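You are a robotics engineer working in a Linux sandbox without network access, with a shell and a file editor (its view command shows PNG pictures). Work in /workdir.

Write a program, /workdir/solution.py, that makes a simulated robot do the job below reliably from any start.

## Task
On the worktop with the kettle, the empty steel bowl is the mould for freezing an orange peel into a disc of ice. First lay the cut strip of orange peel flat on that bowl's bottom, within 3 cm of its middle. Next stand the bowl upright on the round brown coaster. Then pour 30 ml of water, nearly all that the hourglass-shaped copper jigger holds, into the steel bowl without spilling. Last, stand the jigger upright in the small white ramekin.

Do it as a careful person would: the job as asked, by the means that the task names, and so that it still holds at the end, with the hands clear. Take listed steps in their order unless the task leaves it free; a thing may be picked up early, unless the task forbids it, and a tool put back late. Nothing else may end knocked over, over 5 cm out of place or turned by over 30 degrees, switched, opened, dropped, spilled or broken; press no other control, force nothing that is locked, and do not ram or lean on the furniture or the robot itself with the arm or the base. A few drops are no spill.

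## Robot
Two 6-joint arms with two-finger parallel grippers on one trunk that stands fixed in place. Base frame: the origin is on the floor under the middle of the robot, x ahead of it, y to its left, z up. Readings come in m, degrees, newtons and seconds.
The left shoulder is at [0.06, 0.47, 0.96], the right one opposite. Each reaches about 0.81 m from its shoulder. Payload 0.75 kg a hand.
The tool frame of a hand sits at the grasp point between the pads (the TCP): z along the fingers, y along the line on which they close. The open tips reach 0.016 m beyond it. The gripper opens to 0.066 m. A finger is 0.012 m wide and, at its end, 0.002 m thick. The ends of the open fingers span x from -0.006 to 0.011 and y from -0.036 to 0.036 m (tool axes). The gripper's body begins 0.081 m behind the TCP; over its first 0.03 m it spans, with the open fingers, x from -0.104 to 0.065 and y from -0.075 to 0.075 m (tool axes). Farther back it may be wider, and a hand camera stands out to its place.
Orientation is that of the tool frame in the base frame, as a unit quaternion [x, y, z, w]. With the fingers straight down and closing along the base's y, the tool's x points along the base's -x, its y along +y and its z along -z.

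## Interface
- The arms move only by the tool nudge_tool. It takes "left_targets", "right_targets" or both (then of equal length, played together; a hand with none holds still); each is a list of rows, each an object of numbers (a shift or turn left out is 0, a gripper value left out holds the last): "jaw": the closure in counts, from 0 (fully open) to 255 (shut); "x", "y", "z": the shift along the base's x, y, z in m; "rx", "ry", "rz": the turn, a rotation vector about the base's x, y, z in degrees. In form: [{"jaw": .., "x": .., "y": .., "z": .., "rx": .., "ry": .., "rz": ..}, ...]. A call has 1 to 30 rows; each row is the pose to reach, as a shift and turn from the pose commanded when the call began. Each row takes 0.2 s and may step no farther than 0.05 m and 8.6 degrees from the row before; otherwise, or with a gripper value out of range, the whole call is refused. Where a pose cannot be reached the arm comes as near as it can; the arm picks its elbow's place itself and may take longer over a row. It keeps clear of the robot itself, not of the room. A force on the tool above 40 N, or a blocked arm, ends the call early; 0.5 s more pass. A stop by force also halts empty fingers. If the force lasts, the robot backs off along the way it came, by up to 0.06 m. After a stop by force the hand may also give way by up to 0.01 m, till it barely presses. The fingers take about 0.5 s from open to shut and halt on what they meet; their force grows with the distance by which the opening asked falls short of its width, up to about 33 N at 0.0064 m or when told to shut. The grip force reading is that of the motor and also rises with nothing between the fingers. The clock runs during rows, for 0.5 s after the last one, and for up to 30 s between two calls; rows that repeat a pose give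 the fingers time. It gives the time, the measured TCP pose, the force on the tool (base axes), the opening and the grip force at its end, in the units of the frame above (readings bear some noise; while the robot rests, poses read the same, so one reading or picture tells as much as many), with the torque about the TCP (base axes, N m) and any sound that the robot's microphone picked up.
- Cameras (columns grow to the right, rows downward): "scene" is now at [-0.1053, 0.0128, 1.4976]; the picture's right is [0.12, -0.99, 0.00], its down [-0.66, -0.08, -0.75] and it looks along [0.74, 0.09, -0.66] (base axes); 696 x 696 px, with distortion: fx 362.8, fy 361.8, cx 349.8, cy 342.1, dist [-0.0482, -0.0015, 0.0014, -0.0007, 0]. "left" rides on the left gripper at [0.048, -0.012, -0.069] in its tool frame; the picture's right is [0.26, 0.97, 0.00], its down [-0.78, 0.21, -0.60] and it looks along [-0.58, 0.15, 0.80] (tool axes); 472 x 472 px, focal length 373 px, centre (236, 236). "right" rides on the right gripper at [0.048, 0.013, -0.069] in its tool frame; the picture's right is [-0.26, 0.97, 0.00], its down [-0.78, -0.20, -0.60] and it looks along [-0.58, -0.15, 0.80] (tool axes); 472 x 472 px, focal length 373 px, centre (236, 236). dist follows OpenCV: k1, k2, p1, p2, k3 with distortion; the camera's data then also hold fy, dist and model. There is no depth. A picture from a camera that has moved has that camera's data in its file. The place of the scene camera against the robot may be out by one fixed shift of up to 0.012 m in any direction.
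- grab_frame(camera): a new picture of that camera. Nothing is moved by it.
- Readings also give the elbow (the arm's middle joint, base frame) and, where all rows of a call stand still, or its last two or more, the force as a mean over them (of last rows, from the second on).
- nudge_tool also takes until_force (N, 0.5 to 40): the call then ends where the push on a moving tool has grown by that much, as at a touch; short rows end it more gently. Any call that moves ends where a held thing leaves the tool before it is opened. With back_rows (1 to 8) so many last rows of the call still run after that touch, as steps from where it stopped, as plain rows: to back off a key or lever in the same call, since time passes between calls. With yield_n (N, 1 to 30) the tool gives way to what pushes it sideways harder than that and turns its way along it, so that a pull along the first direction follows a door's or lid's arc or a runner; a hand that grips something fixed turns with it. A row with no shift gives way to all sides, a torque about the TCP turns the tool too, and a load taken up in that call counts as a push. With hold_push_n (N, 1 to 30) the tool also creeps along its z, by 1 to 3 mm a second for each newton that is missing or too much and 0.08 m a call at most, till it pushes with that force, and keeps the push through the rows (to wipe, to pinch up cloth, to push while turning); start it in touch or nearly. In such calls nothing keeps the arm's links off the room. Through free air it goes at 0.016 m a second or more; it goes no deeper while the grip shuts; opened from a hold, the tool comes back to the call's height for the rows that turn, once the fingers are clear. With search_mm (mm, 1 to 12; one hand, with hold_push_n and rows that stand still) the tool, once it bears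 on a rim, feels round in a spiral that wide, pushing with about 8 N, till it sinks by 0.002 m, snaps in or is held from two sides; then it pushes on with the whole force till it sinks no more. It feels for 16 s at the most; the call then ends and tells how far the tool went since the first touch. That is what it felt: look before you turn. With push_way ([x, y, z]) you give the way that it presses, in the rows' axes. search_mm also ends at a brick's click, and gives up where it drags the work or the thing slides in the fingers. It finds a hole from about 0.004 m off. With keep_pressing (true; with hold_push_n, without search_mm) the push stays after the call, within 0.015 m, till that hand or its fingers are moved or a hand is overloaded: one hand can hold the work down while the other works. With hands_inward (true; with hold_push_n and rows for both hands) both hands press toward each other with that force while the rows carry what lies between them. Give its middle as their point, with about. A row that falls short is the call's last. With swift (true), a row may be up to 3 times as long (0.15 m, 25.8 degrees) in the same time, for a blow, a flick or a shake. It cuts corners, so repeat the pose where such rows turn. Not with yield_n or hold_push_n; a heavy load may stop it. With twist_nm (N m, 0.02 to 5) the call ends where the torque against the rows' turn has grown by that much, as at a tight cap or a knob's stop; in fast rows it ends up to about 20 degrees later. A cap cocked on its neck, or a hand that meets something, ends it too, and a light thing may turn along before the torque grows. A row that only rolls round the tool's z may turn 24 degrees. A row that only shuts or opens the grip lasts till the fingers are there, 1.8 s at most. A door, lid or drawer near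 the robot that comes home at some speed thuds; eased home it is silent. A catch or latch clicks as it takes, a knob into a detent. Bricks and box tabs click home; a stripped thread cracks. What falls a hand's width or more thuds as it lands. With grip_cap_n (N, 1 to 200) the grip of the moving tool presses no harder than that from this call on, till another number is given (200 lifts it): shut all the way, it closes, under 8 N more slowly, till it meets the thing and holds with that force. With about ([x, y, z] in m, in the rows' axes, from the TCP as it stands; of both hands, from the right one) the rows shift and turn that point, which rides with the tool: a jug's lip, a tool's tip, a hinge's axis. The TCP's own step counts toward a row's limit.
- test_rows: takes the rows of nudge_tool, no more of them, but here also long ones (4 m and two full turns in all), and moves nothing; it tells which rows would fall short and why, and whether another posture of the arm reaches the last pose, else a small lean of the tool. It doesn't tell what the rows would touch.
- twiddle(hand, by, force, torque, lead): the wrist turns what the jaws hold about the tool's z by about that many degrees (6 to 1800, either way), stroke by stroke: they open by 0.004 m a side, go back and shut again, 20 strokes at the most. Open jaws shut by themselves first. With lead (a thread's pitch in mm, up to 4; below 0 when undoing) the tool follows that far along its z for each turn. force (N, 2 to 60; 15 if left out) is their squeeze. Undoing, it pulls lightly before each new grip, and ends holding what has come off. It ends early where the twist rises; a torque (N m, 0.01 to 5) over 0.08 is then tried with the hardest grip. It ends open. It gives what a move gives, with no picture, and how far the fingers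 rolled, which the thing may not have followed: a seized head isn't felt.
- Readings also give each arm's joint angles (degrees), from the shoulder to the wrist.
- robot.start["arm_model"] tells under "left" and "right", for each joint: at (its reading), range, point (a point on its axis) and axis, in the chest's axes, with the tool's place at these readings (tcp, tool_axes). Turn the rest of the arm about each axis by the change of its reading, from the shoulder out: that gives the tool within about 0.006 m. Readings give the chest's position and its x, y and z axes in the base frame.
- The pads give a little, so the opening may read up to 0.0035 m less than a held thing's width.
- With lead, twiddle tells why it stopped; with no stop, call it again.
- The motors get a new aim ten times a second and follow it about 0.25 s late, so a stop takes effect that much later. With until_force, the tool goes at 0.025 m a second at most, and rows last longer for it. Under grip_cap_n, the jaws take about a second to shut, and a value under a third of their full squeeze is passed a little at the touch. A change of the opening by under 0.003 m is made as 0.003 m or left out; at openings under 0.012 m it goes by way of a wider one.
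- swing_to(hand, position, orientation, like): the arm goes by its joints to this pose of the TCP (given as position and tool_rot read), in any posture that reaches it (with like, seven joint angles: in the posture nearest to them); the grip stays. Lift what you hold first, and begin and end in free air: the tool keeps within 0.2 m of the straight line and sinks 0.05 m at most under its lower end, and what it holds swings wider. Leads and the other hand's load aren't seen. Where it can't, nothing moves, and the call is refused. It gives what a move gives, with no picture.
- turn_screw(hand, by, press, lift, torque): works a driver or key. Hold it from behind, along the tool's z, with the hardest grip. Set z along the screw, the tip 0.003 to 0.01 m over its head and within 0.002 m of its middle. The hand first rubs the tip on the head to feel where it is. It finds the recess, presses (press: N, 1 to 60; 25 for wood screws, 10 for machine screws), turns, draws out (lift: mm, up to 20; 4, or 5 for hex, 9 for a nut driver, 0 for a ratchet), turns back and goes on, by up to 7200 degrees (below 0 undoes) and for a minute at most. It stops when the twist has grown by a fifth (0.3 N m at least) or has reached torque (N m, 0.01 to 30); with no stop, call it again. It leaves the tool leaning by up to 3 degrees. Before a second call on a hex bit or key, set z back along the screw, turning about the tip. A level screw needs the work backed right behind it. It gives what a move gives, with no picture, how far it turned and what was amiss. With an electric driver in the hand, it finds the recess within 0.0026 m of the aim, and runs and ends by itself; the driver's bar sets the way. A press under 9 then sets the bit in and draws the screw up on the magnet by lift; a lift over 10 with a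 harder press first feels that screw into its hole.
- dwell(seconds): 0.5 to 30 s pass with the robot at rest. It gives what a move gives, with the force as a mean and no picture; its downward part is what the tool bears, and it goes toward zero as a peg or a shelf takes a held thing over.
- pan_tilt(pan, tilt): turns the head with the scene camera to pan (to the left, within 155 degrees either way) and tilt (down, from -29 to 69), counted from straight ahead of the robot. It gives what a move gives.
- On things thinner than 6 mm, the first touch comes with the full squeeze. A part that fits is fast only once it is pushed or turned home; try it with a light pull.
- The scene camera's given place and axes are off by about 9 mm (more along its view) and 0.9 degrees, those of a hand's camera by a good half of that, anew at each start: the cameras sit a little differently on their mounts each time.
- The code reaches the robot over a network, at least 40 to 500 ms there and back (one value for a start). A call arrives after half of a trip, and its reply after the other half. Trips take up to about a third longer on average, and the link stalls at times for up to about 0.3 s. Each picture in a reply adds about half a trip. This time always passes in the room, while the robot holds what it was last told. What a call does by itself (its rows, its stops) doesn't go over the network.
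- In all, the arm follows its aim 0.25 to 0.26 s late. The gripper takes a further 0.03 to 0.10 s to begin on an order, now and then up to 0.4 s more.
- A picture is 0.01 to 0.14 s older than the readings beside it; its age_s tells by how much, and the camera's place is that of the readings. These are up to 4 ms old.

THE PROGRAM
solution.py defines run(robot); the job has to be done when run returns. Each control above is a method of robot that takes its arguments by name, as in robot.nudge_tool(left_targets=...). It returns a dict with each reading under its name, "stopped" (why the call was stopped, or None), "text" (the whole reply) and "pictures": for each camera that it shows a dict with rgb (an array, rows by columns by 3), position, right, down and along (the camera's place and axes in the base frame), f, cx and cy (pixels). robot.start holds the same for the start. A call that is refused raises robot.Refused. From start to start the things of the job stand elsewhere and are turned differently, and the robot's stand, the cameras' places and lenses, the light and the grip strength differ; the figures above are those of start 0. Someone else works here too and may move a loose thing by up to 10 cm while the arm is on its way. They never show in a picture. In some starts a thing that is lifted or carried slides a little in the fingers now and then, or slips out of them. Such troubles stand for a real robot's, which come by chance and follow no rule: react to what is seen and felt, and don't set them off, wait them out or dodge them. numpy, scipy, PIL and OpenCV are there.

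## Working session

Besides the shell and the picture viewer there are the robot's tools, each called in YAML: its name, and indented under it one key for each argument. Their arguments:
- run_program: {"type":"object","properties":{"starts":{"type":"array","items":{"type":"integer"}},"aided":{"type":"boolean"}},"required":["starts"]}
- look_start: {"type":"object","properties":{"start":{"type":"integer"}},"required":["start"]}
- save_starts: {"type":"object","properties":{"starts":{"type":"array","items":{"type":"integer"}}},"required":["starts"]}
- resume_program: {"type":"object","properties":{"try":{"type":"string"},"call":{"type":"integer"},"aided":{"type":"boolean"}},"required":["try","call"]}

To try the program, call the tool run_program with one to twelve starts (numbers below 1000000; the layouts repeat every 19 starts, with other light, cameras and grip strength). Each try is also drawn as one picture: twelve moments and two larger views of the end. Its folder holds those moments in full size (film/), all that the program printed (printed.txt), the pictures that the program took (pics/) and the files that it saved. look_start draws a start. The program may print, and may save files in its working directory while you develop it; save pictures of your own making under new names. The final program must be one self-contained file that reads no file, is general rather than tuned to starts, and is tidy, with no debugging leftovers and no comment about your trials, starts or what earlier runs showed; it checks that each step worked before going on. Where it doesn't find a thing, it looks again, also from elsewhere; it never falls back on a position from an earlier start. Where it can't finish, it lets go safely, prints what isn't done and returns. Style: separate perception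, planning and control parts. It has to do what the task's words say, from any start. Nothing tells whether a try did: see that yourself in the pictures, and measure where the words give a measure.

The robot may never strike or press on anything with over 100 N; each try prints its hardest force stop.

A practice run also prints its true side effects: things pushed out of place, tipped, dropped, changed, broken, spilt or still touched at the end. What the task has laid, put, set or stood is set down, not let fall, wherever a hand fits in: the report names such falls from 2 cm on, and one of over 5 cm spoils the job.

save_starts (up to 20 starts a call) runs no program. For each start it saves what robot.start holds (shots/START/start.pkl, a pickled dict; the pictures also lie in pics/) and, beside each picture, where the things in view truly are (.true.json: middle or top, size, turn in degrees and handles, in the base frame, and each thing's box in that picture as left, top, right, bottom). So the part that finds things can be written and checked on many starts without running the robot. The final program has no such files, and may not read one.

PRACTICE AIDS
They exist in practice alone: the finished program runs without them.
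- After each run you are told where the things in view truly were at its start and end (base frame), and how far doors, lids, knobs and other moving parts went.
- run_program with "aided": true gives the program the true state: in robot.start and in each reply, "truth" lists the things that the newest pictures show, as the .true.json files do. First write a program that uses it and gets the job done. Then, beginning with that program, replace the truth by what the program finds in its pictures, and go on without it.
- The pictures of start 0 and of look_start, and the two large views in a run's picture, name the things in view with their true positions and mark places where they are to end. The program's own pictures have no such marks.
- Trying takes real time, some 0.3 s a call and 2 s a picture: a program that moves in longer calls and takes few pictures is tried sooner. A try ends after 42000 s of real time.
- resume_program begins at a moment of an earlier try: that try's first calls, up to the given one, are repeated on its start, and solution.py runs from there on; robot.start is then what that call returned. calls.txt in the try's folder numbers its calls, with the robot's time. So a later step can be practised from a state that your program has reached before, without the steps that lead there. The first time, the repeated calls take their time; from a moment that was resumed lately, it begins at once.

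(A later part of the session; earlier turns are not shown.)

View /workdir/pics/h.png

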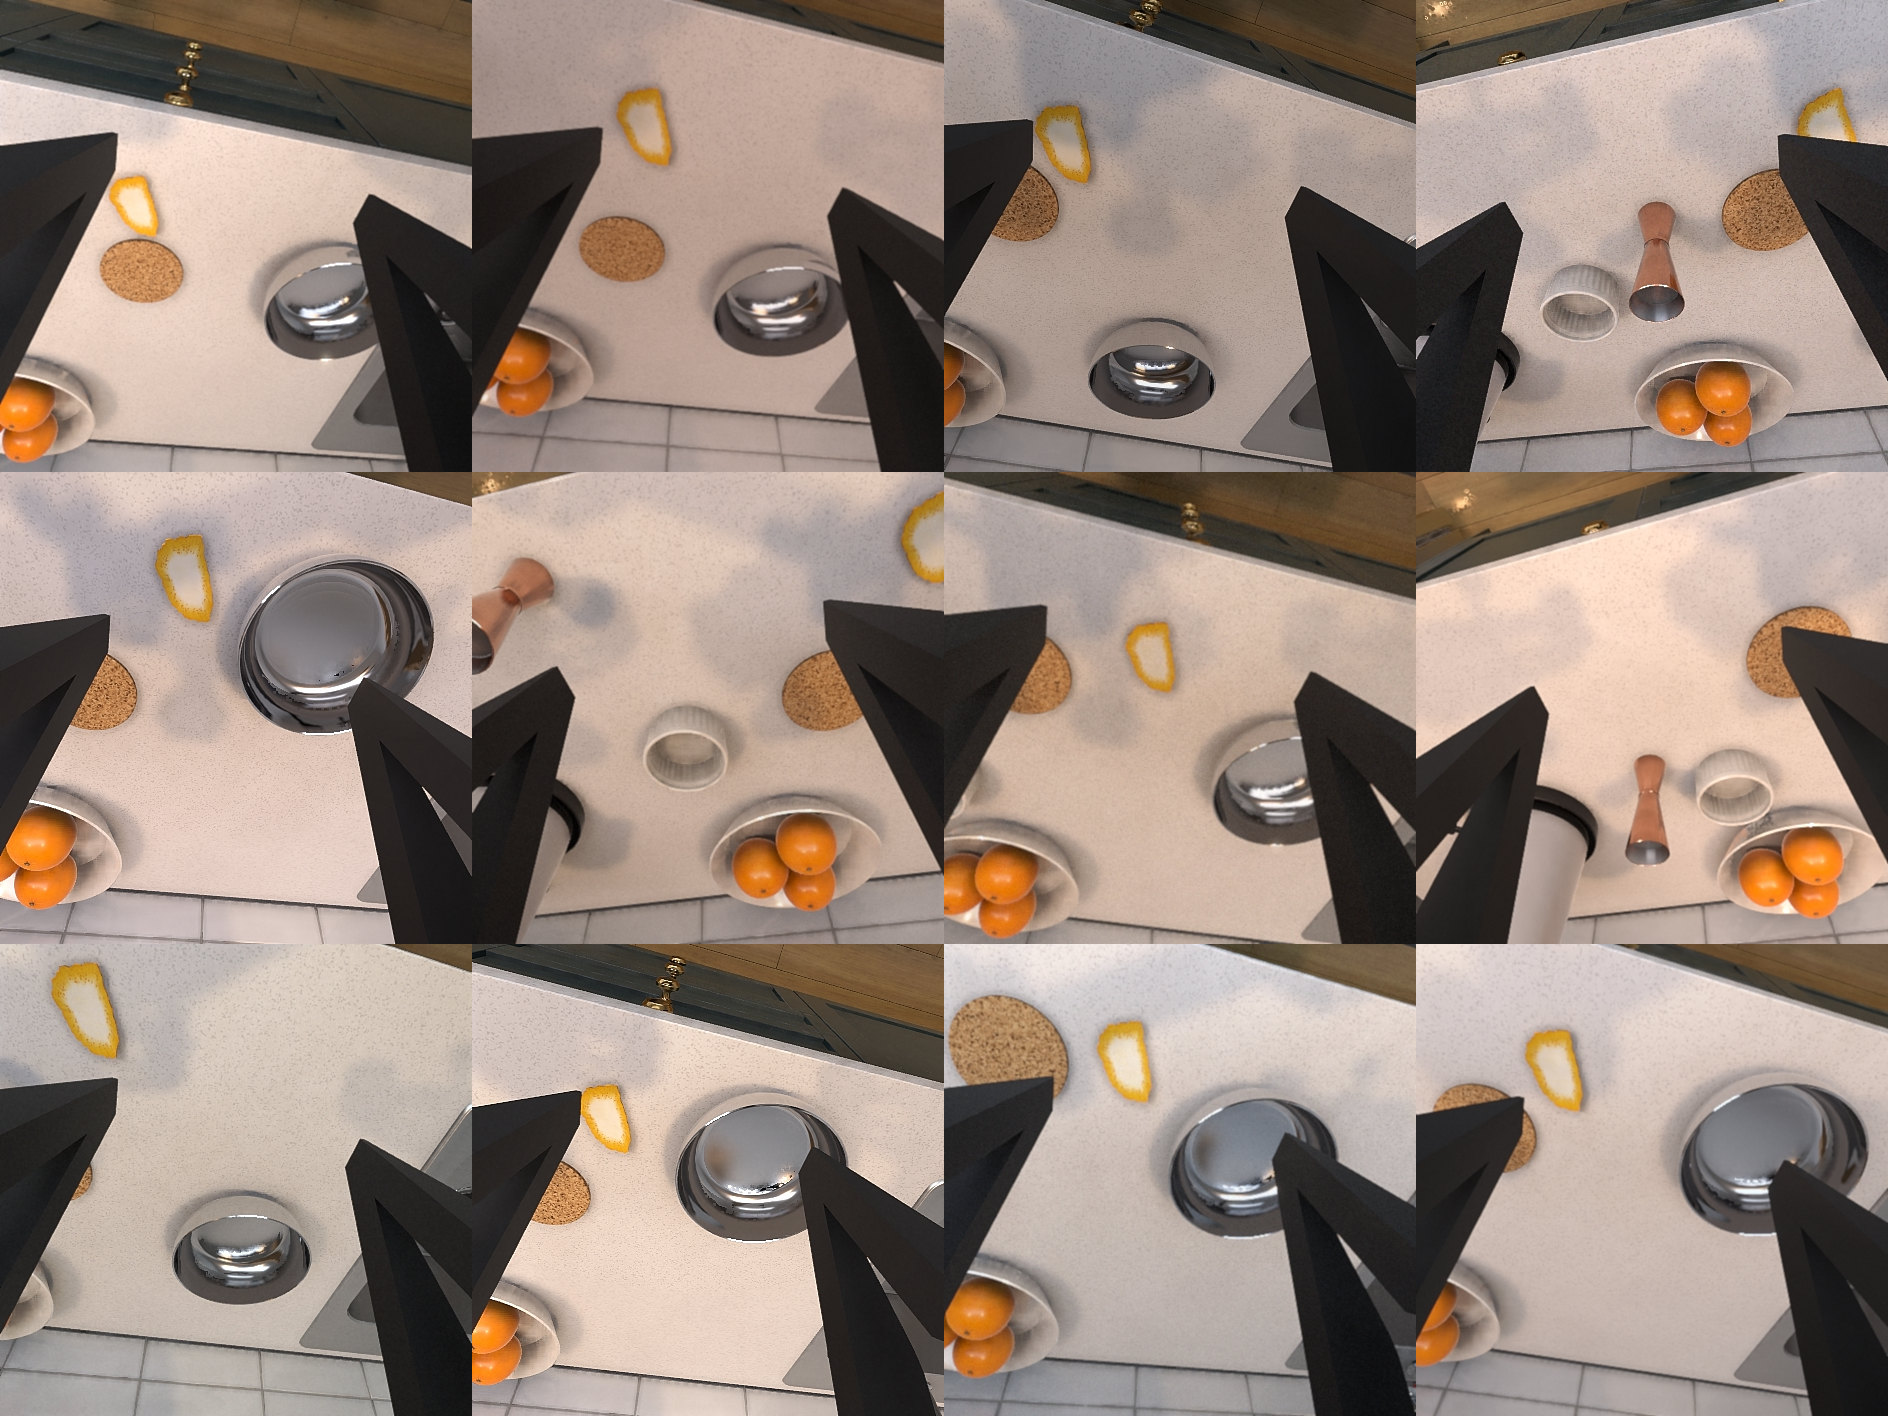

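```bash
cd /workdir; cat > solution.py <<'E'
import numpy as np, time, os
def show(tag, r):
    print('-----', tag)
    for k, v in r.items():
        if k in ('scene','left','right'): print(k, 'PIC', v.get('age_s'))
        elif k == 'pictures': print(k, list(v))
        elif k in ('text','arm_model'): pass
        else: print(k, v)
    print('TEXT', r.get('text','')[-600:])
def run(robot):
    print(os.getcwd(), [a for a in dir(robot) if not a.startswith('_')])
    print(list(robot.start.keys()))
    r = robot.nudge_tool(left_targets=[{'x': -0.01*i, 'y': 0.04*i} for i in range(1, 9)])
    show('nudge', r)
    r = robot.grab_frame(camera='scene')
    show('grab', r)
    r = robot.test_rows(left_targets=[{'x': 0.3}, {'x':0.6}])
    show('test', r)
    r = robot.pan_tilt(pan=0, tilt=45)
    show('pan', r)
E
```

```text
(no output)
```

run_program:
  starts: [0]
  aided: true

```text
start 0: the program ran to its end; ended at 3 s after 4 calls; force stops 0; side effects: none; picture: runs/002_start0/film.png
truly, at the start (base frame, m): orange peel middle [0.43, 0.08, 0.914]; steel cube bowl middle [0.507, 0.322, 0.938], turned 59.0 degrees; coaster middle [0.525, 0.093, 0.913], turned 162.0 degrees; tall copper jigger middle [0.505, -0.277, 0.971], turned -52.0 degrees; ramekin middle [0.552, -0.078, 0.933], turned -1.0 degrees; kettle switch middle [0.599, -0.503, 0.948], turned to 0.0 degrees (shut 0.0, open 14.0); kettle lid middle [0.673, -0.421, 1.125], turned to -0.0 degrees (shut 0.0, open 82.0); kettle middle [0.682, -0.448, 1.024], turned -70.0 degrees; kettle base middle [0.671, -0.418, 0.921], turned -70.0 degrees
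truly, at the end (base frame, m): orange peel middle [0.43, 0.08, 0.914]; steel cube bowl middle [0.507, 0.322, 0.938], turned 59.0 degrees; coaster middle [0.525, 0.093, 0.913], turned 162.0 degrees; tall copper jigger middle [0.505, -0.277, 0.971], turned -52.0 degrees; ramekin middle [0.552, -0.078, 0.933], turned -1.0 degrees; kettle switch middle [0.599, -0.503, 0.948], turned to 0.0 degrees (shut 0.0, open 14.0); kettle lid middle [0.673, -0.421, 1.125], turned to -0.0 degrees (shut 0.0, open 82.0); kettle middle [0.682, -0.448, 1.024], turned -70.0 degrees; kettle base middle [0.671, -0.418, 0.921], turned -70.0 degrees
truly, parts that move: kettle switch turns from 0 (shut) to 14 (open) degrees: 0 at the start, 0 to 0 on the way, 0 at the end; kettle lid turns from 0 (shut) to 82 (open) degrees: -0 at the start, -0 to -0 on the way, -0 at the end

right_tool_rot [0.0, 1.0, 0.001, -0.005]
right_ft_force [-0.5, 0.9, -1.1]
right_wrist_torque [-0.05, -0.29, -0.06]
right_width 0.0659
right_gripper_force 0.0
right_joint angles [-0.2, -19.2, 0.0, 90.8, 0.1, 109.0, -0.2]
right_elbow [0.018, -0.47, 1.2631]
chest position [0.0, 0.0001, 0.9599]
chest axes [[1.0, 0.0, 0.0], [0.0, 1.0, 0.0], [0.0, 0.0, 1.0]]
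head pan, tilt [0.1, 45.0]
truth [{'name': 'orange peel', 'centre': [0.43, 0.08, 0.914], 'corners': [[0.46, 0.08, 0.915], [0.455, 0.101, 0.918], [0.398, 0.085, 0.916], [0.416, 0.056, 0.917]], 'top_z': 0.919}, {'name': 'steel cube bowl', 'centre': [0.507, 0.322, 0.938], 'size': [0.164, 0.16, 0.055], 'yaw': 59.0, 'tilt': 0, 'foot_top_z': [0.91, 0.965]}, {'name': 'coaster', 'centre': [0.525, 0.093, 0.913], 'size': [0.1, 0.1, 0.006], 'yaw': 162.0, 'tilt': 0, 'foot_top_z': [0.91, 0.916]}, {'name': 'tall copper jigger', 'centre': [0.505, -0.277, 0.971], 'size': [0.045, 0.044, 0.121], 'yaw': -52.0, 'tilt': 0, 'foot_top_z': [0.91, 1.031]}, {'name': 'ramekin', 'centre': [0.552, -0.078, 0.933], 'size': [0.09, 0.088, 0.046], 'yaw': -1.0, 'tilt': 0, 'foot_top_z': [0.91, 0.956]}, {'name': 'kettle switch', 'centre': [0.599, -0.503, 0.948], 'handles': [[0.596, -0.507, 0.952]], 'moves': 'turns', 'axis': [0.76, -0.64, 0.0], 'pivot': [0.624, -0.473, 0.948], 'now': 0.0, 'shut_open': [0.0, 14.0]}, {'name': 'kettle lid', 'centre': [0.673, -0.421, 1.125], 'handles': [[0.666, -0.406, 1.148]], 'moves': 'turns', 'axis': [0.94, 0.34, 0.0], 'pivot': [0.692, -0.476, 1.125], 'now': -0.0, 'shut_open': [0.0, 82.0]}, {'name': 'kettle', 'centre': [0.682, -0.448, 1.024], 'size': [0.219, 0.156, 0.196], 'yaw': -70.0, 'tilt': 0, 'foot_top_z': [0.926, 1.122], 'handles': [[0.714, -0.536, 1.039]]}, {'name': 'kettle base', 'centre': [0.671, -0.418, 0.921], 'size': [0.179, 0.179, 0.023], 'yaw': -70.0, 'tilt': 0, 'foot_top_z': [0.91, 0.933]}]
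pictures []
TEXT _torque: [0.08, -0.35, 0.1]
left_width: 0.0659
left_gripper_force: 0.1
left_joint angles: [4.5, -37.4, 0.0, 94.9, 0.4, 122.7, 4.7]
left_elbow: [-0.0739, 0.481, 1.235]
right_position: [0.3003, -0.4704, 1.1578]
right_tool_rot: [0.0, 1.0, 0.001, -0.005]
right_ft_force: [-0.5, 0.9, -1.1]
right_wrist_torque: [-0.05, -0.29, -0.06]
right_width: 0.0659
right_gripper_force: 0.0
right_joint angles: [-0.2, -19.2, 0.0, 90.8, 0.1, 109.0, -0.2]
right_elbow: [0.018, -0.47, 1.2631]
chest position: [0.0, 0.0001, 0.9599]
chest axes: [[1.0, 0.0, 0.0], [0.0, 1.0, 0.0], [0.0, 0.0, 1.0]]
head pan, tilt: [0.1, 45.0]
```

```bash
cd /workdir; ls -R runs/002_start0; cat runs/002_start0/calls.txt; cut -c1-250 runs/002_start0/printed.txt | grep -v -E '^(right_|chest|left_(elb|wrist|width|grip))' | head -90
```

```text
runs/002_start0:
calls.txt
film
film.png
pics
printed.txt
solution.py

runs/002_start0/film:
00_0s.png
01_0s.png
02_0s.png
03_2s.png
04_2s.png
05_2s.png
06_2s.png
07_2s.png
08_2s.png
09_3s.png
10_3s.png
11_3s.png

runs/002_start0/pics:
000_left.json
000_left.png
000_right.json
000_right.png
000_scene.json
000_scene.png
002_scene.json
002_scene.png
1 2.2 s nudge_tool
2 2.2 s grab_frame
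3 2.3 s test_rows
4 3.4 s pan_tilt
/workdir/runs/002_start0 ['Refused', 'start']
['stopped', 'text', 'time', 'left_position', 'left_tool_rot', 'left_ft_force', 'left_wrist_torque', 'left_width', 'left_gripper_force', 'left_joint angles', 'left_elbow', 'right_position', 'right_tool_rot', 'right_ft_force', 'right_wrist_torque', 'ri
----- nudge
stopped None
time 2.2
left_position [0.1777, 0.4583, 1.1962]
left_tool_rot [0.003, 1.0, -0.002, -0.001]
left_ft_force [7.1, -0.6, 11.0]
left_joint angles [5.2, -37.3, 0.0, 94.7, 0.3, 122.6, 5.0]
left joints allow a turn about the tool's z of [180.0, -170.0]
head pan, tilt [7.2, 41.5]
truth [{'name': 'orange peel', 'centre': [0.43, 0.08, 0.914], 'corners': [[0.46, 0.08, 0.915], [0.455, 0.101, 0.918], [0.398, 0.085, 0.916], [0.416, 0.056, 0.917]], 'top_z': 0.919}, {'name': 'steel cube bowl', 'centre': [0.507, 0.322, 0.938], 'size':
pictures []
TEXT  0.1
left_joint angles: [5.2, -37.3, 0.0, 94.7, 0.3, 122.6, 5.0]
left joints allow a turn about the tool's z of: [180.0, -170.0]
head pan, tilt: [7.2, 41.5]
----- grab
stopped None
taken 
truth [{'name': 'orange peel', 'centre': [0.43, 0.08, 0.914], 'corners': [[0.46, 0.08, 0.915], [0.455, 0.101, 0.918], [0.398, 0.085, 0.916], [0.416, 0.056, 0.917]], 'top_z': 0.919}, {'name': 'steel cube bowl', 'centre': [0.507, 0.322, 0.938], 'size':
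pictures ['scene']
TEXT taken
----- test
stopped None
left hand would fall short row 1, 2 (row 1: joint 5 at its end (1 is at the shoulder); short by 0.007 m and 0.0 degrees; no clear posture reaches the last pose from here)
truth [{'name': 'orange peel', 'centre': [0.43, 0.08, 0.914], 'corners': [[0.46, 0.08, 0.915], [0.455, 0.101, 0.918], [0.398, 0.085, 0.916], [0.416, 0.056, 0.917]], 'top_z': 0.919}, {'name': 'steel cube bowl', 'centre': [0.507, 0.322, 0.938], 'size':
pictures []
TEXT left hand would fall short: row 1, 2 (row 1: joint 5 at its end (1 is at the shoulder); short by 0.007 m and 0.0 degrees; no clear posture reaches the last pose from here)
----- pan
stopped None
time 3.4
left_position [0.1774, 0.4598, 1.1957]
left_tool_rot [0.0, 1.0, -0.003, -0.002]
left_ft_force [7.1, -2.7, 10.8]
left_joint angles [4.5, -37.4, 0.0, 94.9, 0.4, 122.7, 4.7]
head pan, tilt [0.1, 45.0]
truth [{'name': 'orange peel', 'centre': [0.43, 0.08, 0.914], 'corners': [[0.46, 0.08, 0.915], [0.455, 0.101, 0.918], [0.398, 0.085, 0.916], [0.416, 0.056, 0.917]], 'top_z': 0.919}, {'name': 'steel cube bowl', 'centre': [0.507, 0.322, 0.938], 'size':
pictures []
TEXT _torque: [0.08, -0.35, 0.1]
left_joint angles: [4.5, -37.4, 0.0, 94.9, 0.4, 122.7, 4.7]
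head pan, tilt: [0.1, 45.0]
```

View /workdir/runs/002_start0/film.png

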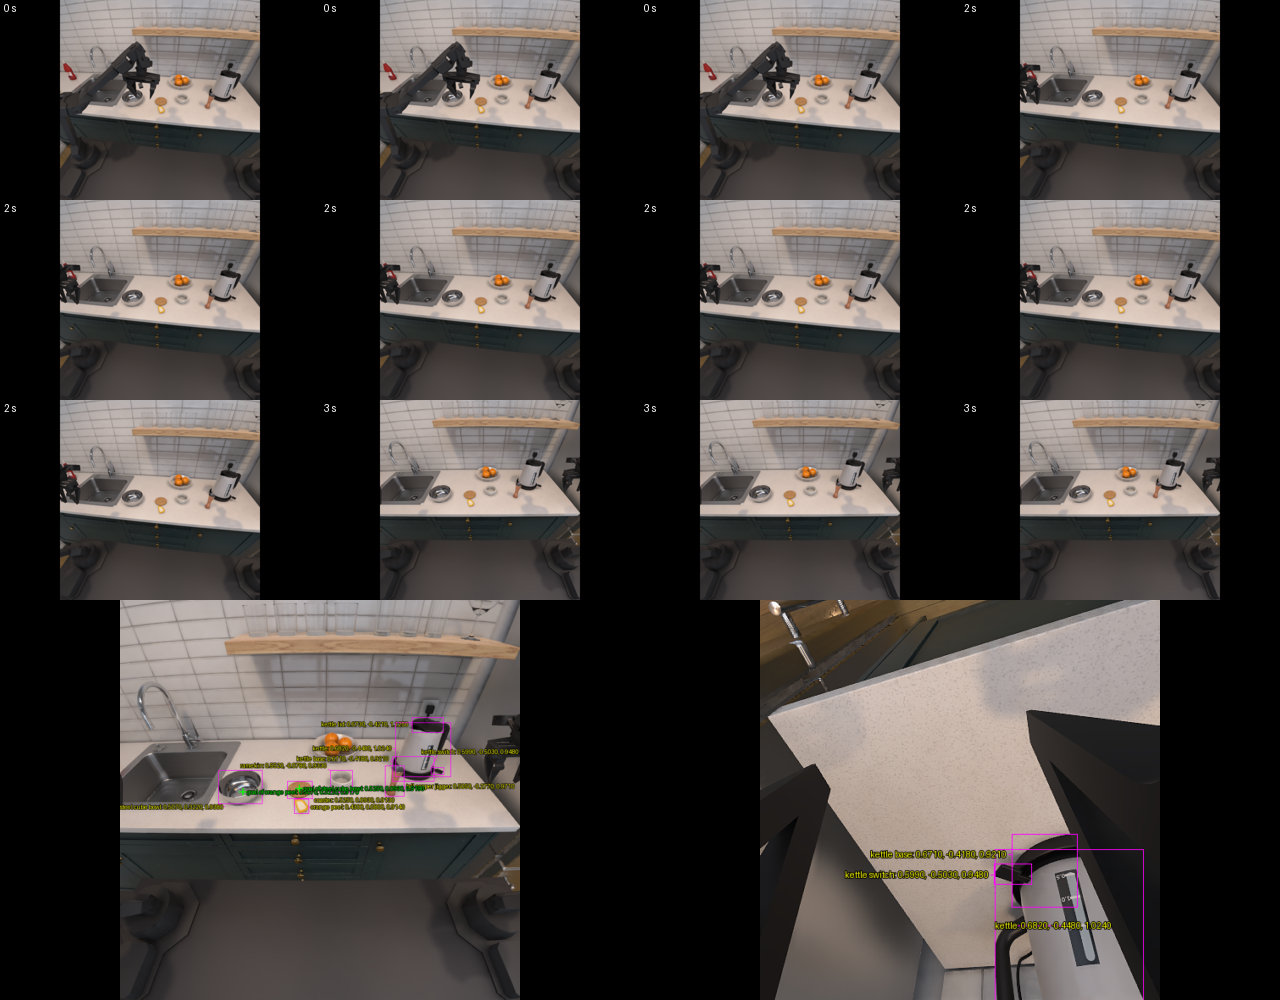

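```bash
mkdir -p /workdir/dev && cd /workdir/dev && cat > base.py <<'E'
import numpy as np, pickle, time
from scipy.spatial.transform import Rotation as Rot

def tool_R(az, pitch, roll=0.0):
    """az: heading of the fingers, pitch: below level (90 = straight down), roll about tool z (deg)."""
    return (Rot.from_euler('z', az, degrees=True) * Rot.from_euler('y', 90 + pitch, degrees=True) * Rot.from_euler('z', roll, degrees=True)).as_matrix()
SH = {'left': np.array([0.06, 0.47, 0.96]), 'right': np.array([0.06, -0.47, 0.96])}
def radial(side, p):
    d = np.asarray(p)[:2] - SH[side][:2]
    return np.degrees(np.arctan2(d[1], d[0]))

class Dev:
    def __init__(s, robot):
        s.robot = robot; s.r = robot.start; s.log = []
        s.cmd = {k: s.pose(k) for k in SH}
        s.truth = {t['name']: t for t in robot.start.get('truth', [])}
    def pose(s, k):
        return np.array(s.r[k + '_position']), Rot.from_quat(s.r[k + '_tool_rot']).as_matrix()
    def upd(s, r, tag=''):
        if 'left_position' in r: s.r = r
        for t in r.get('truth', []): s.truth[t['name']] = t
        s.log.append(dict(tag=tag, r={k: v for k, v in s.r.items() if k not in ('scene', 'left', 'right', 'pictures')}, cmd=dict(s.cmd), truth=dict(s.truth), pics=r.get('pictures')))
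        return r
    def path(s, k, poses, jaw=None, **kw):
        for i in range(0, len(poses), 30):
            p0, R0 = s.cmd[k]; rows = []
            for p, R in poses[i:i + 30]:
                d = p - p0; w = Rot.from_matrix(R @ R0.T).as_rotvec(degrees=True)
                row = dict(zip(('x', 'y', 'z', 'rx', 'ry', 'rz'), map(float, (*d, *w))))
                if jaw is not None: row['jaw'] = jaw
                rows.append(row)
            r = s.robot.nudge_tool(**{k + '_targets': rows}, **kw)
            s.cmd[k] = poses[i:i + 30][-1]
            s.upd(r, 'move')
            if r['stopped']:
                print('STOP', r['stopped']); s.cmd[k] = s.pose(k); break
        return r
    def move(s, k, p, R=None, step=0.03, ang=6, jaw=None, hold=1, **kw):
        p0, R0 = s.cmd[k]; p = np.array(p, float); R = R0 if R is None else R
        w = Rot.from_matrix(R @ R0.T).as_rotvec()
        n = int(max(1, np.ceil(np.linalg.norm(p - p0) / step), np.ceil(np.degrees(np.linalg.norm(w)) / ang)))
        poses = [(p0 + (p - p0) * t, Rot.from_rotvec(w * t).as_matrix() @ R0) for t in np.arange(1, n + 1) / n]
        return s.path(k, poses + [poses[-1]] * hold, jaw, **kw)
    def rep(s, k, tag=''):
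        p, R = s.pose(k); pc, Rc = s.cmd[k]
        print(tag, k, 't', s.r['time'], 'p', p.round(4), 'err mm', ((p - pc) * 1000).round(1), 'deg', Rot.from_matrix(R @ Rc.T).as_rotvec(degrees=True).round(1), 'q', s.r[k + '_joint angles'], 'F', s.r[k + '_ft_force'], 'w', s.r[k + '_width'], s.r[k + '_gripper_force'])
    def grab(s, cam, tag=''):
        r = s.robot.grab_frame(camera=cam); s.upd(r, 'pic ' + tag); return r['pictures'][cam]
    def save(s):
        pickle.dump(dict(log=s.log, model=s.robot.start['arm_model']), open('log.pkl', 'wb'))
E
cat > e1.py <<'E'
def run(robot):
    d = Dev(robot)
    d.move('left', [0.27, 0.50, 1.17], tool_R(0, 90)); d.rep('left')
    d.move('right', [0.28, -0.50, 1.17], tool_R(0, 90)); d.rep('right')
    d.upd(robot.pan_tilt(pan=0, tilt=45))
    d.grab('scene')
    T = {k: np.array(v['centre']) for k, v in d.truth.items()}
    def look(k, tgt, dist, pitch, daz=0, roll=0):
        az = radial(k, tgt) + daz
        R = tool_R(az, pitch, roll)
        along = R @ np.array([-0.5, 0.13 if k == 'left' else -0.13, 0.85])
        cam = tgt - along * dist
        p = cam - R @ np.array([0.048, 0, -0.069])
        p[2] = max(p[2], 1.06 if k == 'left' else 1.09)
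        d.move(k, p, R); d.rep(k); d.grab(k)
    mid = (T['orange peel'] + T['steel cube bowl'] + T['coaster']) / 3
    mid2 = (T['orange peel'] + T['coaster']) / 2
    for a in [(mid, .36, 90), (mid, .36, 90, 30), (mid, .32, 100, 0), (mid2, .28, 90, 0), (mid2, .28, 90, 40), (mid2, .28, 80, 0), (T['steel cube bowl'], .27, 90), (T['steel cube bowl'], .27, 95, 0, 40), (mid, .36, 90), (mid, .36, 90, -30), (mid, .36, 90)]:
        look('left', *a)
    d.move('left', [0.27, 0.50, 1.17], tool_R(0, 90)); d.rep('left')
    mid = (T['tall copper jigger'] + T['ramekin'] + T['coaster']) / 3
    mid2 = (T['tall copper jigger'] + T['ramekin']) / 2
    for a in [(mid, .36, 90), (mid, .36, 90, -30), (mid, .32, 100, 0), (mid2, .28, 90, 0), (mid2, .3, 75, 0), (mid2, .33, 60, 0), (mid, .36, 60, 0), (mid, .36, 90)]:
        look('right', *a)
    d.move('right', [0.33, -0.1, 1.15], tool_R(radial('right', [0.33, -0.1]), 20)); d.rep('right'); d.grab('scene')
    d.move('right', [0.33, -0.1, 1.15], tool_R(radial('right', [0.33, -0.1]), 20, 90)); d.rep('right'); d.grab('scene')
    d.save()
E
cat base.py e1.py > ../solution.py
```

```text
(no output)
```

run_program:
  starts: [0,14,12]
  aided: true

```text
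start 0: the program ran to its end; ended at 51 s after 47 calls; force stops 0; side effects: none; picture: runs/003_start0/film.png
truly, at the start (base frame, m): orange peel middle [0.43, 0.08, 0.914]; steel cube bowl middle [0.507, 0.322, 0.938], turned 59.0 degrees; coaster middle [0.525, 0.093, 0.913], turned 162.0 degrees; tall copper jigger middle [0.505, -0.277, 0.971], turned -52.0 degrees; ramekin middle [0.552, -0.078, 0.933], turned -1.0 degrees; kettle switch middle [0.599, -0.503, 0.948], turned to 0.0 degrees (shut 0.0, open 14.0); kettle lid middle [0.673, -0.421, 1.125], turned to -0.0 degrees (shut 0.0, open 82.0); kettle middle [0.682, -0.448, 1.024], turned -70.0 degrees; kettle base middle [0.671, -0.418, 0.921], turned -70.0 degrees
truly, at the end (base frame, m): orange peel middle [0.43, 0.08, 0.914]; steel cube bowl middle [0.507, 0.322, 0.938], turned 59.0 degrees; coaster middle [0.525, 0.093, 0.913], turned 162.0 degrees; tall copper jigger middle [0.505, -0.277, 0.971], turned -52.0 degrees; ramekin middle [0.552, -0.078, 0.933], turned -1.0 degrees
truly, parts that move: kettle switch turns from 0 (shut) to 14 (open) degrees: 0 at the start, 0 to 0 on the way, 0 at the end; kettle lid turns from 0 (shut) to 82 (open) degrees: -0 at the start, -0 to -0 on the way, -0 at the end; top sink run drawer slides from 0 (shut) to 475 (open) mm: 0 at the start, 0 to 0 on the way, 0 at the end
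.4068 0.3508 1.1184] err mm [-38.2 -22.3  12.7] deg [-5.8 -1.4 18.6] q [15.7, 3.2, 0.0, 75.0, 6.2, 102.8, -22.9] F [-16.1, 3.0, -12.2] w 0.0659 0.1
 left t 24.4 p [0.3163 0.1839 1.1718] err mm [-36.4 -19.7  13.1] deg [-6.2 -3.8 18.2] q [48.1, 4.4, 0.0, 63.0, 0.1, 105.5, 30.8] F [-10.2, 14.0, -17.0] w 0.0659 0.0
 left t 26.4 p [0.3582 0.2397 1.1664] err mm [-31.8 -26.    7.7] deg [-7.1  0.3 18.1] q [34.9, 4.2, 0.0, 64.3, 5.4, 106.8, -10.7] F [10.4, -8.4, 7.9] w 0.0659 0.0
 left t 28.4 p [0.3155 0.1828 1.1711] err mm [-37.2 -20.8  12.4] deg [-5.9 -3.6 18.1] q [48.3, 4.7, 0.0, 62.7, 0.2, 105.8, 30.9] F [-10.1, 13.6, -14.5] w 0.0659 0.0
 left t 31.5 p [0.2367 0.4784 1.1834] err mm [-33.3 -21.6  13.4] deg [-2.5 -6.9 18.1] q [-5.0, -33.1, 0.0, 95.8, 2.1, 110.3, 13.9] F [9.7, -1.7, 10.9] w 0.0659 0.1
 right t 34.5 p [ 0.3839 -0.1803  1.1732] err mm [-11.7 -45.5  -2.8] deg [-0.1  0.1 -5.5] q [41.9, 27.4, 0.0, 27.2, -0.1, 125.7, 7.9] F [-18.2, -16.8, -19.7] w 0.0659 0.0
 right t 35.3 p [ 0.3815 -0.1731  1.1714] err mm [  -8.  -110.6   -4.6] deg [-0.2 -0.1 22.5] q [42.9, 28.2, 0.0, 26.1, -0.3, 125.7, 10.8] F [-18.4, -16.4, -20.0] w 0.0659 0.0
 right t 36.1 p [ 0.3842 -0.1755  1.1712] err mm [-58.7 -72.8  12.8] deg [ 5.9 -7.9 -5.6] q [42.3, 28.5, 0.0, 25.7, 0.0, 126.0, 8.5] F [-0.1, 0.9, 4.0] w 0.0659 0.0
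 right t 37.8 p [ 0.3715 -0.2647  1.1258] err mm [-59.7 -69.4   4.8] deg [ 5.  -6.9 -5.1] q [33.4, -1.8, 0.0, 79.9, -0.1, 93.4, 6.5] F [14.5, 10.2, 10.3] w 0.0659 0.1
 right t 39.2 p [ 0.3261 -0.2947  1.1138] err mm [-57.3 -72.6   8.5] deg [ 6.3 -6.2 -4.9] q [33.6, -22.3, 0.0, 105.3, -0.4, 73.5, 6.9] F [10.0, 4.7, 9.4] w 0.0659 0.0
 right t 40.7 p [ 0.2708 -0.3249  1.1005] err mm [-59.3 -74.1  10.5] deg [ 7.7 -6.3 -4.5] q [37.1, -44.6, 0.0, 127.1, -3.8, 58.3, 11.4] F [7.5, 3.7, 9.4] w 0.0659 0.1
 right t 41.9 p [ 0.2557 -0.276   1.0981] err mm [-61.9 -77.4   8.1] deg [ 8.4 -5.2 -4.5] q [49.2, -40.4, 0.0, 125.5, -7.4, 56.2, 17.3] F [-4.0, -8.2, -7.8] w 0.0659 0.1
 right t 43.8 p [ 0.3349 -0.2099  1.1855] err mm [-60.7 -75.1   9.5] deg [ 6.6 -7.2 -5.1] q [43.8, 2.5, 0.0, 62.8, -0.6, 105.1, 9.3] F [-11.3, -10.8, -15.8] w 0.0659 0.1
 right t 47.0 p [ 0.2731 -0.1719  1.1581] err mm [-56.9 -71.9   8.1] deg [10.1 -1.1 -1.2] q [55.0, -35.7, 0.0, 133.6, -15.7, 3.4, 21.1] F [6.6, 10.1, 6.6] w 0.0659 0.2
 right t 51.0 p [ 0.27   -0.1767  1.1585] err mm [-60.  -76.7   8.5] deg [  0.5   1.4 -11.6] q [66.5, -34.0, 0.0, 126.6, -50.7, 29.3, 147.0] F [-0.5, -9.1, -7.9] w 0.0659 0.0

start 14: the program ran to its end; ended at 57 s after 47 calls; force stops 0; side effects: none; picture: runs/003_start14/film.png
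truly, at the start (base frame, m): orange peel middle [0.38, 0.08, 0.914]; steel cube bowl middle [0.421, 0.246, 0.938], turned -16.0 degrees; coaster middle [0.436, -0.01, 0.913], turned 119.0 degrees; tall copper jigger middle [0.463, -0.122, 0.971], turned 110.0 degrees; ramekin middle [0.576, -0.095, 0.933], turned 98.0 degrees; kettle switch middle [0.549, -0.503, 0.948], turned to 0.0 degrees (shut 0.0, open 14.0); kettle lid middle [0.623, -0.421, 1.125], turned to -0.0 degrees (shut 0.0, open 82.0); kettle middle [0.632, -0.448, 1.024], turned -70.0 degrees; kettle base middle [0.621, -0.418, 0.921], turned -70.0 degrees
truly, at the end (base frame, m): orange peel middle [0.38, 0.08, 0.914]; steel cube bowl middle [0.421, 0.246, 0.938], turned -16.0 degrees; coaster middle [0.436, -0.01, 0.913], turned 119.0 degrees; tall copper jigger middle [0.463, -0.122, 0.971], turned 110.0 degrees; ramekin middle [0.576, -0.095, 0.933], turned 98.0 degrees; kettle lid middle [0.623, -0.421, 1.125], turned to -0.0 degrees (shut 0.0, open 82.0)
truly, parts that move: kettle switch turns from 0 (shut) to 14 (open) degrees: 0 at the start, 0 to 0 on the way, 0 at the end; kettle lid turns from 0 (shut) to 82 (open) degrees: -0 at the start, -0 to -0 on the way, -0 at the end; top sink run drawer slides from 0 (shut) to 475 (open) mm: 0 at the start, 0 to 0 on the way, 0 at the end
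6.5] w 0.066 0.1
 left t 24.5 p [0.3523 0.3038 1.113 ] err mm [-20.4  -6.4   7.3] deg [-3.3  0.3 10. ] q [27.6, -1.4, 0.0, 81.7, 3.5, 103.2, -33.8] F [-14.2, 5.5, -11.7] w 0.066 0.1
 left t 26.8 p [0.2666 0.1617 1.1652] err mm [-20.4  -6.    6.5] deg [-3.4 -1.2  9. ] q [55.8, 3.9, 0.0, 64.8, 0.7, 107.9, 19.1] F [-8.0, 14.3, -14.7] w 0.066 0.0
 left t 29.0 p [0.3172 0.2113 1.1627] err mm [-17.8 -10.8   4. ] deg [-3.   1.3  9.5] q [43.5, 3.9, 0.0, 65.3, 3.3, 109.5, -22.0] F [-2.8, 0.8, -5.6] w 0.066 0.1
 left t 31.2 p [0.2667 0.1611 1.1671] err mm [-20.3  -6.6   8.4] deg [-3.3 -1.1  9.1] q [55.8, 4.2, 0.0, 64.0, 0.8, 108.4, 19.2] F [-9.5, 13.9, -14.6] w 0.066 0.0
 left t 34.7 p [0.2545 0.4928 1.1778] err mm [-15.5  -7.2   7.8] deg [-1.6 -2.9  9.4] q [-8.5, -27.8, 0.0, 93.4, 1.9, 111.7, 1.6] F [9.7, -0.5, 6.6] w 0.066 0.1
 right t 37.9 p [ 0.3593 -0.1542  1.1736] err mm [ -3.3 -24.1  -2.4] deg [-0.1 -0.1 -3.3] q [46.6, 27.3, 0.0, 27.3, -0.1, 125.4, 7.4] F [-15.5, -18.4, -19.2] w 0.066 0.1
 right t 39.1 p [ 0.3578 -0.1465  1.1709] err mm [  5.1 -88.2  -5.1] deg [-0.1 -0.5 24.5] q [47.5, 28.1, 0.0, 26.3, -0.3, 125.2, 10.4] F [-11.8, -13.6, -13.6] w 0.066 0.1
 right t 40.4 p [ 0.3631 -0.1525  1.1686] err mm [-45.1 -56.9  10.2] deg [ 6.6 -7.1 -0.7] q [46.3, 28.5, 0.0, 26.3, 0.2, 125.7, 4.6] F [4.2, 5.1, 8.1] w 0.066 0.1
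 right t 41.9 p [ 0.3815 -0.1913  1.1185] err mm [-43.2 -54.5  -2.5] deg [ 5.  -5.6 -0.9] q [40.9, 9.5, 0.0, 66.9, 0.1, 96.2, 3.5] F [15.3, 13.7, 11.4] w 0.066 0.1
 right t 43.5 p [ 0.3354 -0.2266  1.108 ] err mm [-44.7 -58.1   2.7] deg [ 5.5 -5.9 -0.6] q [42.1, -12.9, 0.0, 97.9, -1.2, 72.1, 4.7] F [11.1, 8.8, 8.9] w 0.066 0.1
 right t 45.1 p [ 0.2844 -0.2619  1.0955] err mm [-45.8 -59.1   5.5] deg [ 5.5 -6.3 -0.1] q [45.6, -33.8, 0.0, 121.9, -5.3, 53.8, 9.3] F [9.2, 5.8, 7.8] w 0.066 0.0
 right t 46.6 p [ 0.2438 -0.2567  1.0983] err mm [-44.4 -58.6   8.3] deg [ 6.5 -6.  -0.1] q [54.1, -38.9, 0.0, 124.5, -8.3, 56.3, 14.2] F [7.6, 7.5, 5.2] w 0.066 0.1
 right t 48.6 p [ 0.3158 -0.1892  1.1842] err mm [-46.8 -59.1   8.2] deg [ 6.2 -6.6 -0.8] q [48.0, 3.2, 0.0, 62.2, -0.7, 105.7, 6.1] F [-12.2, -11.7, -15.4] w 0.066 0.0
 right t 52.1 p [ 0.2841 -0.1564  1.1537] err mm [-45.9 -56.4   3.7] deg [ 7.  -4.1  0.4] q [54.4, -31.3, 0.0, 131.4, 2.9, 1.9, -2.2] F [7.1, 10.1, 6.1] w 0.066 0.1
 right t 56.3 p [ 0.283  -0.1605  1.1555] err mm [-47.  -60.5   5.5] deg [-2.2 -2.5 -9.5] q [64.5, -30.0, 0.0, 124.9, -51.8, 25.7, 142.9] F [-1.5, -9.0, -7.9] w 0.066 0.1

start 12: the program ran to its end; ended at 59 s after 47 calls; force stops 0; side effects: none; picture: runs/003_start12/film.png
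truly, at the start (base frame, m): orange peel middle [0.38, 0.13, 0.914]; steel cube bowl middle [0.509, 0.331, 0.938], turned 123.0 degrees; coaster middle [0.45, 0.088, 0.913], turned 53.0 degrees; tall copper jigger middle [0.367, -0.17, 0.971], turned -31.0 degrees; ramekin middle [0.573, -0.107, 0.933], turned 0.0 degrees; kettle switch middle [0.549, -0.453, 0.948], turned to 0.0 degrees (shut 0.0, open 14.0); kettle lid middle [0.623, -0.371, 1.125], turned to -0.0 degrees (shut 0.0, open 82.0); kettle middle [0.632, -0.398, 1.024], turned -70.0 degrees; kettle base middle [0.621, -0.368, 0.921], turned -70.0 degrees
truly, at the end (base frame, m): orange peel middle [0.38, 0.13, 0.914]; steel cube bowl middle [0.509, 0.331, 0.938], turned 123.0 degrees; coaster middle [0.45, 0.088, 0.913], turned 53.0 degrees; tall copper jigger middle [0.367, -0.17, 0.971], turned -31.0 degrees; ramekin middle [0.573, -0.107, 0.933], turned 0.0 degrees; kettle lid middle [0.623, -0.371, 1.125], turned to -0.0 degrees (shut 0.0, open 82.0)
truly, parts that move: kettle switch turns from 0 (shut) to 14 (open) degrees: 0 at the start, 0 to 0 on the way, 0 at the end; kettle lid turns from 0 (shut) to 82 (open) degrees: -0 at the start, -0 to -0 on the way, -0 at the end; top sink run drawer slides from 0 (shut) to 475 (open) mm: 0 at the start, 0 to 0 on the way, 0 at the end
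5.1, -10.7] w 0.066 0.1
 left t 25.2 p [0.4429 0.3822 1.1054] err mm [-3.2  1.3 -0.3] deg [-0.7  1.2  0.3] q [12.7, 11.9, 0.0, 66.0, 0.6, 108.1, -44.1] F [-18.0, 2.6, -12.3] w 0.066 0.0
 left t 27.9 p [0.3152 0.222  1.1508] err mm [ 2.7 -2.1 -7.9] deg [ 0.2  1.4 -0. ] q [43.7, 3.0, 0.0, 68.7, 0.8, 109.5, 7.3] F [-3.0, 2.6, -10.4] w 0.066 0.0
 left t 30.0 p [0.3556 0.2836 1.1543] err mm [ 4.6 -2.  -4.4] deg [-0.2  1.5  0.4] q [31.7, 1.9, 0.0, 69.4, 1.1, 109.9, -34.2] F [12.6, -9.5, 7.8] w 0.066 0.0
 left t 32.2 p [0.3112 0.2262 1.1558] err mm [-1.3  2.1 -2.9] deg [-0.2  0.9 -0. ] q [43.7, 1.7, 0.0, 69.3, 0.8, 109.6, 7.4] F [-6.5, 8.0, -10.5] w 0.066 0.0
 left t 35.3 p [0.2716 0.5019 1.1722] err mm [1.6 1.9 2.2] deg [-0.7  0.  -0. ] q [-9.3, -23.2, 0.0, 91.1, 0.7, 112.3, -9.1] F [11.1, -0.4, 9.8] w 0.066 0.0
 right t 38.7 p [ 0.3364 -0.1308  1.172 ] err mm [-0.8 -7.  -4. ] deg [-0.1 -0.1 -1.2] q [50.9, 28.0, 0.0, 26.4, -0.2, 125.6, 6.7] F [-14.9, -18.0, -19.9] w 0.066 0.0
 right t 39.9 p [ 0.3341 -0.1242  1.1706] err mm [ 10.4 -71.6  -5.4] deg [ 0.2 -0.4 26.6] q [51.7, 28.8, 0.0, 25.3, -0.2, 125.5, 9.7] F [-13.8, -19.6, -20.8] w 0.066 0.0
 right t 41.1 p [ 0.3379 -0.1273  1.1653] err mm [-43.1 -40.3   6.9] deg [ 6.6 -6.7 -1.6] q [50.9, 28.8, 0.0, 26.4, 0.1, 125.4, 7.2] F [-13.1, -14.2, -15.5] w 0.066 0.1
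 right t 42.9 p [ 0.3311 -0.2044  1.1223] err mm [-44.5 -36.4   1.3] deg [ 5.4 -6.4 -1.3] q [44.7, -0.5, 0.0, 79.2, -0.7, 93.1, 6.9] F [12.3, 13.0, 10.2] w 0.066 0.1
 right t 44.6 p [ 0.2885 -0.2388  1.1119] err mm [-42.9 -38.4   6.6] deg [ 5.9 -6.7 -1.2] q [47.5, -21.3, 0.0, 104.9, -3.7, 72.8, 10.1] F [8.5, 8.0, 8.8] w 0.066 0.1
 right t 46.4 p [ 0.239  -0.2764  1.1015] err mm [-43.  -41.1  11.5] deg [ 6.7 -6.9 -0.9] q [54.5, -42.6, 0.0, 126.0, -11.2, 58.7, 19.2] F [6.8, 6.3, 9.0] w 0.066 0.0
 right t 48.0 p [ 0.2198 -0.2382  1.0983] err mm [-46.4 -42.8   8.3] deg [ 6.9 -6.3 -1.2] q [63.8, -38.5, 0.0, 124.5, -14.2, 57.2, 23.5] F [-2.3, -8.9, -7.8] w 0.066 0.1
 right t 50.1 p [ 0.291  -0.1646  1.1866] err mm [-46.2 -40.8  10.6] deg [ 7.3 -7.  -1.4] q [53.6, 3.3, 0.0, 61.6, -1.5, 105.1, 9.3] F [-10.7, -12.2, -16.6] w 0.066 0.1
 right t 54.1 p [ 0.2904 -0.1396  1.1568] err mm [-39.6 -39.6   6.8] deg [ 7.4 -3.1 -0.5] q [56.2, -27.8, 0.0, 128.2, -50.0, 2.9, 52.3] F [7.6, 10.5, 2.7] w 0.066 0.1
 right t 58.2 p [ 0.2849 -0.1428  1.1575] err mm [-45.1 -42.8   7.5] deg [-1.4 -1.4 -9. ] q [65.4, -26.8, 0.0, 122.3, -52.7, 25.3, 145.3] F [-4.0, -9.6, -6.8] w 0.066 0.1
```

```bash
cd /workdir; cat > dev/mont.py <<'E'
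import sys,glob
from PIL import Image, ImageDraw
def mont(files,out,cols=5,sz=300,crop=None):
    rows=(len(files)+cols-1)//cols
    im=Image.new('RGB',(cols*sz,rows*sz))
    for i,f in enumerate(files):
        a=Image.open(f).convert('RGB') if isinstance(f,str) else Image.fromarray(f)
        if crop: a=a.crop(crop)
        a=a.resize((sz,sz),Image.LANCZOS)
        if isinstance(f,str): ImageDraw.Draw(a).text((3,3),f.split('/')[-1][:-4],fill=(0,255,0))
        im.paste(a,((i%cols)*sz,(i//cols)*sz))
    im.save(out)
if __name__=='__main__':
    mont(sys.argv[3:],'/workdir/pics/v.png',int(sys.argv[1]),int(sys.argv[2]))
E
python3 dev/mont.py 5 280 $(ls runs/003_start12/pics/*_left.png runs/003_start12/pics/*_right.png | grep -v 000_); python3 -c "
import sys; sys.path.insert(0,'dev')
from mont import mont
import glob
mont(sorted(glob.glob('runs/003_start12/pics/*scene.png'))[-2:],'pics/v2.png',2,600,(330,180,696,546))"
```

```text
(no output)
```

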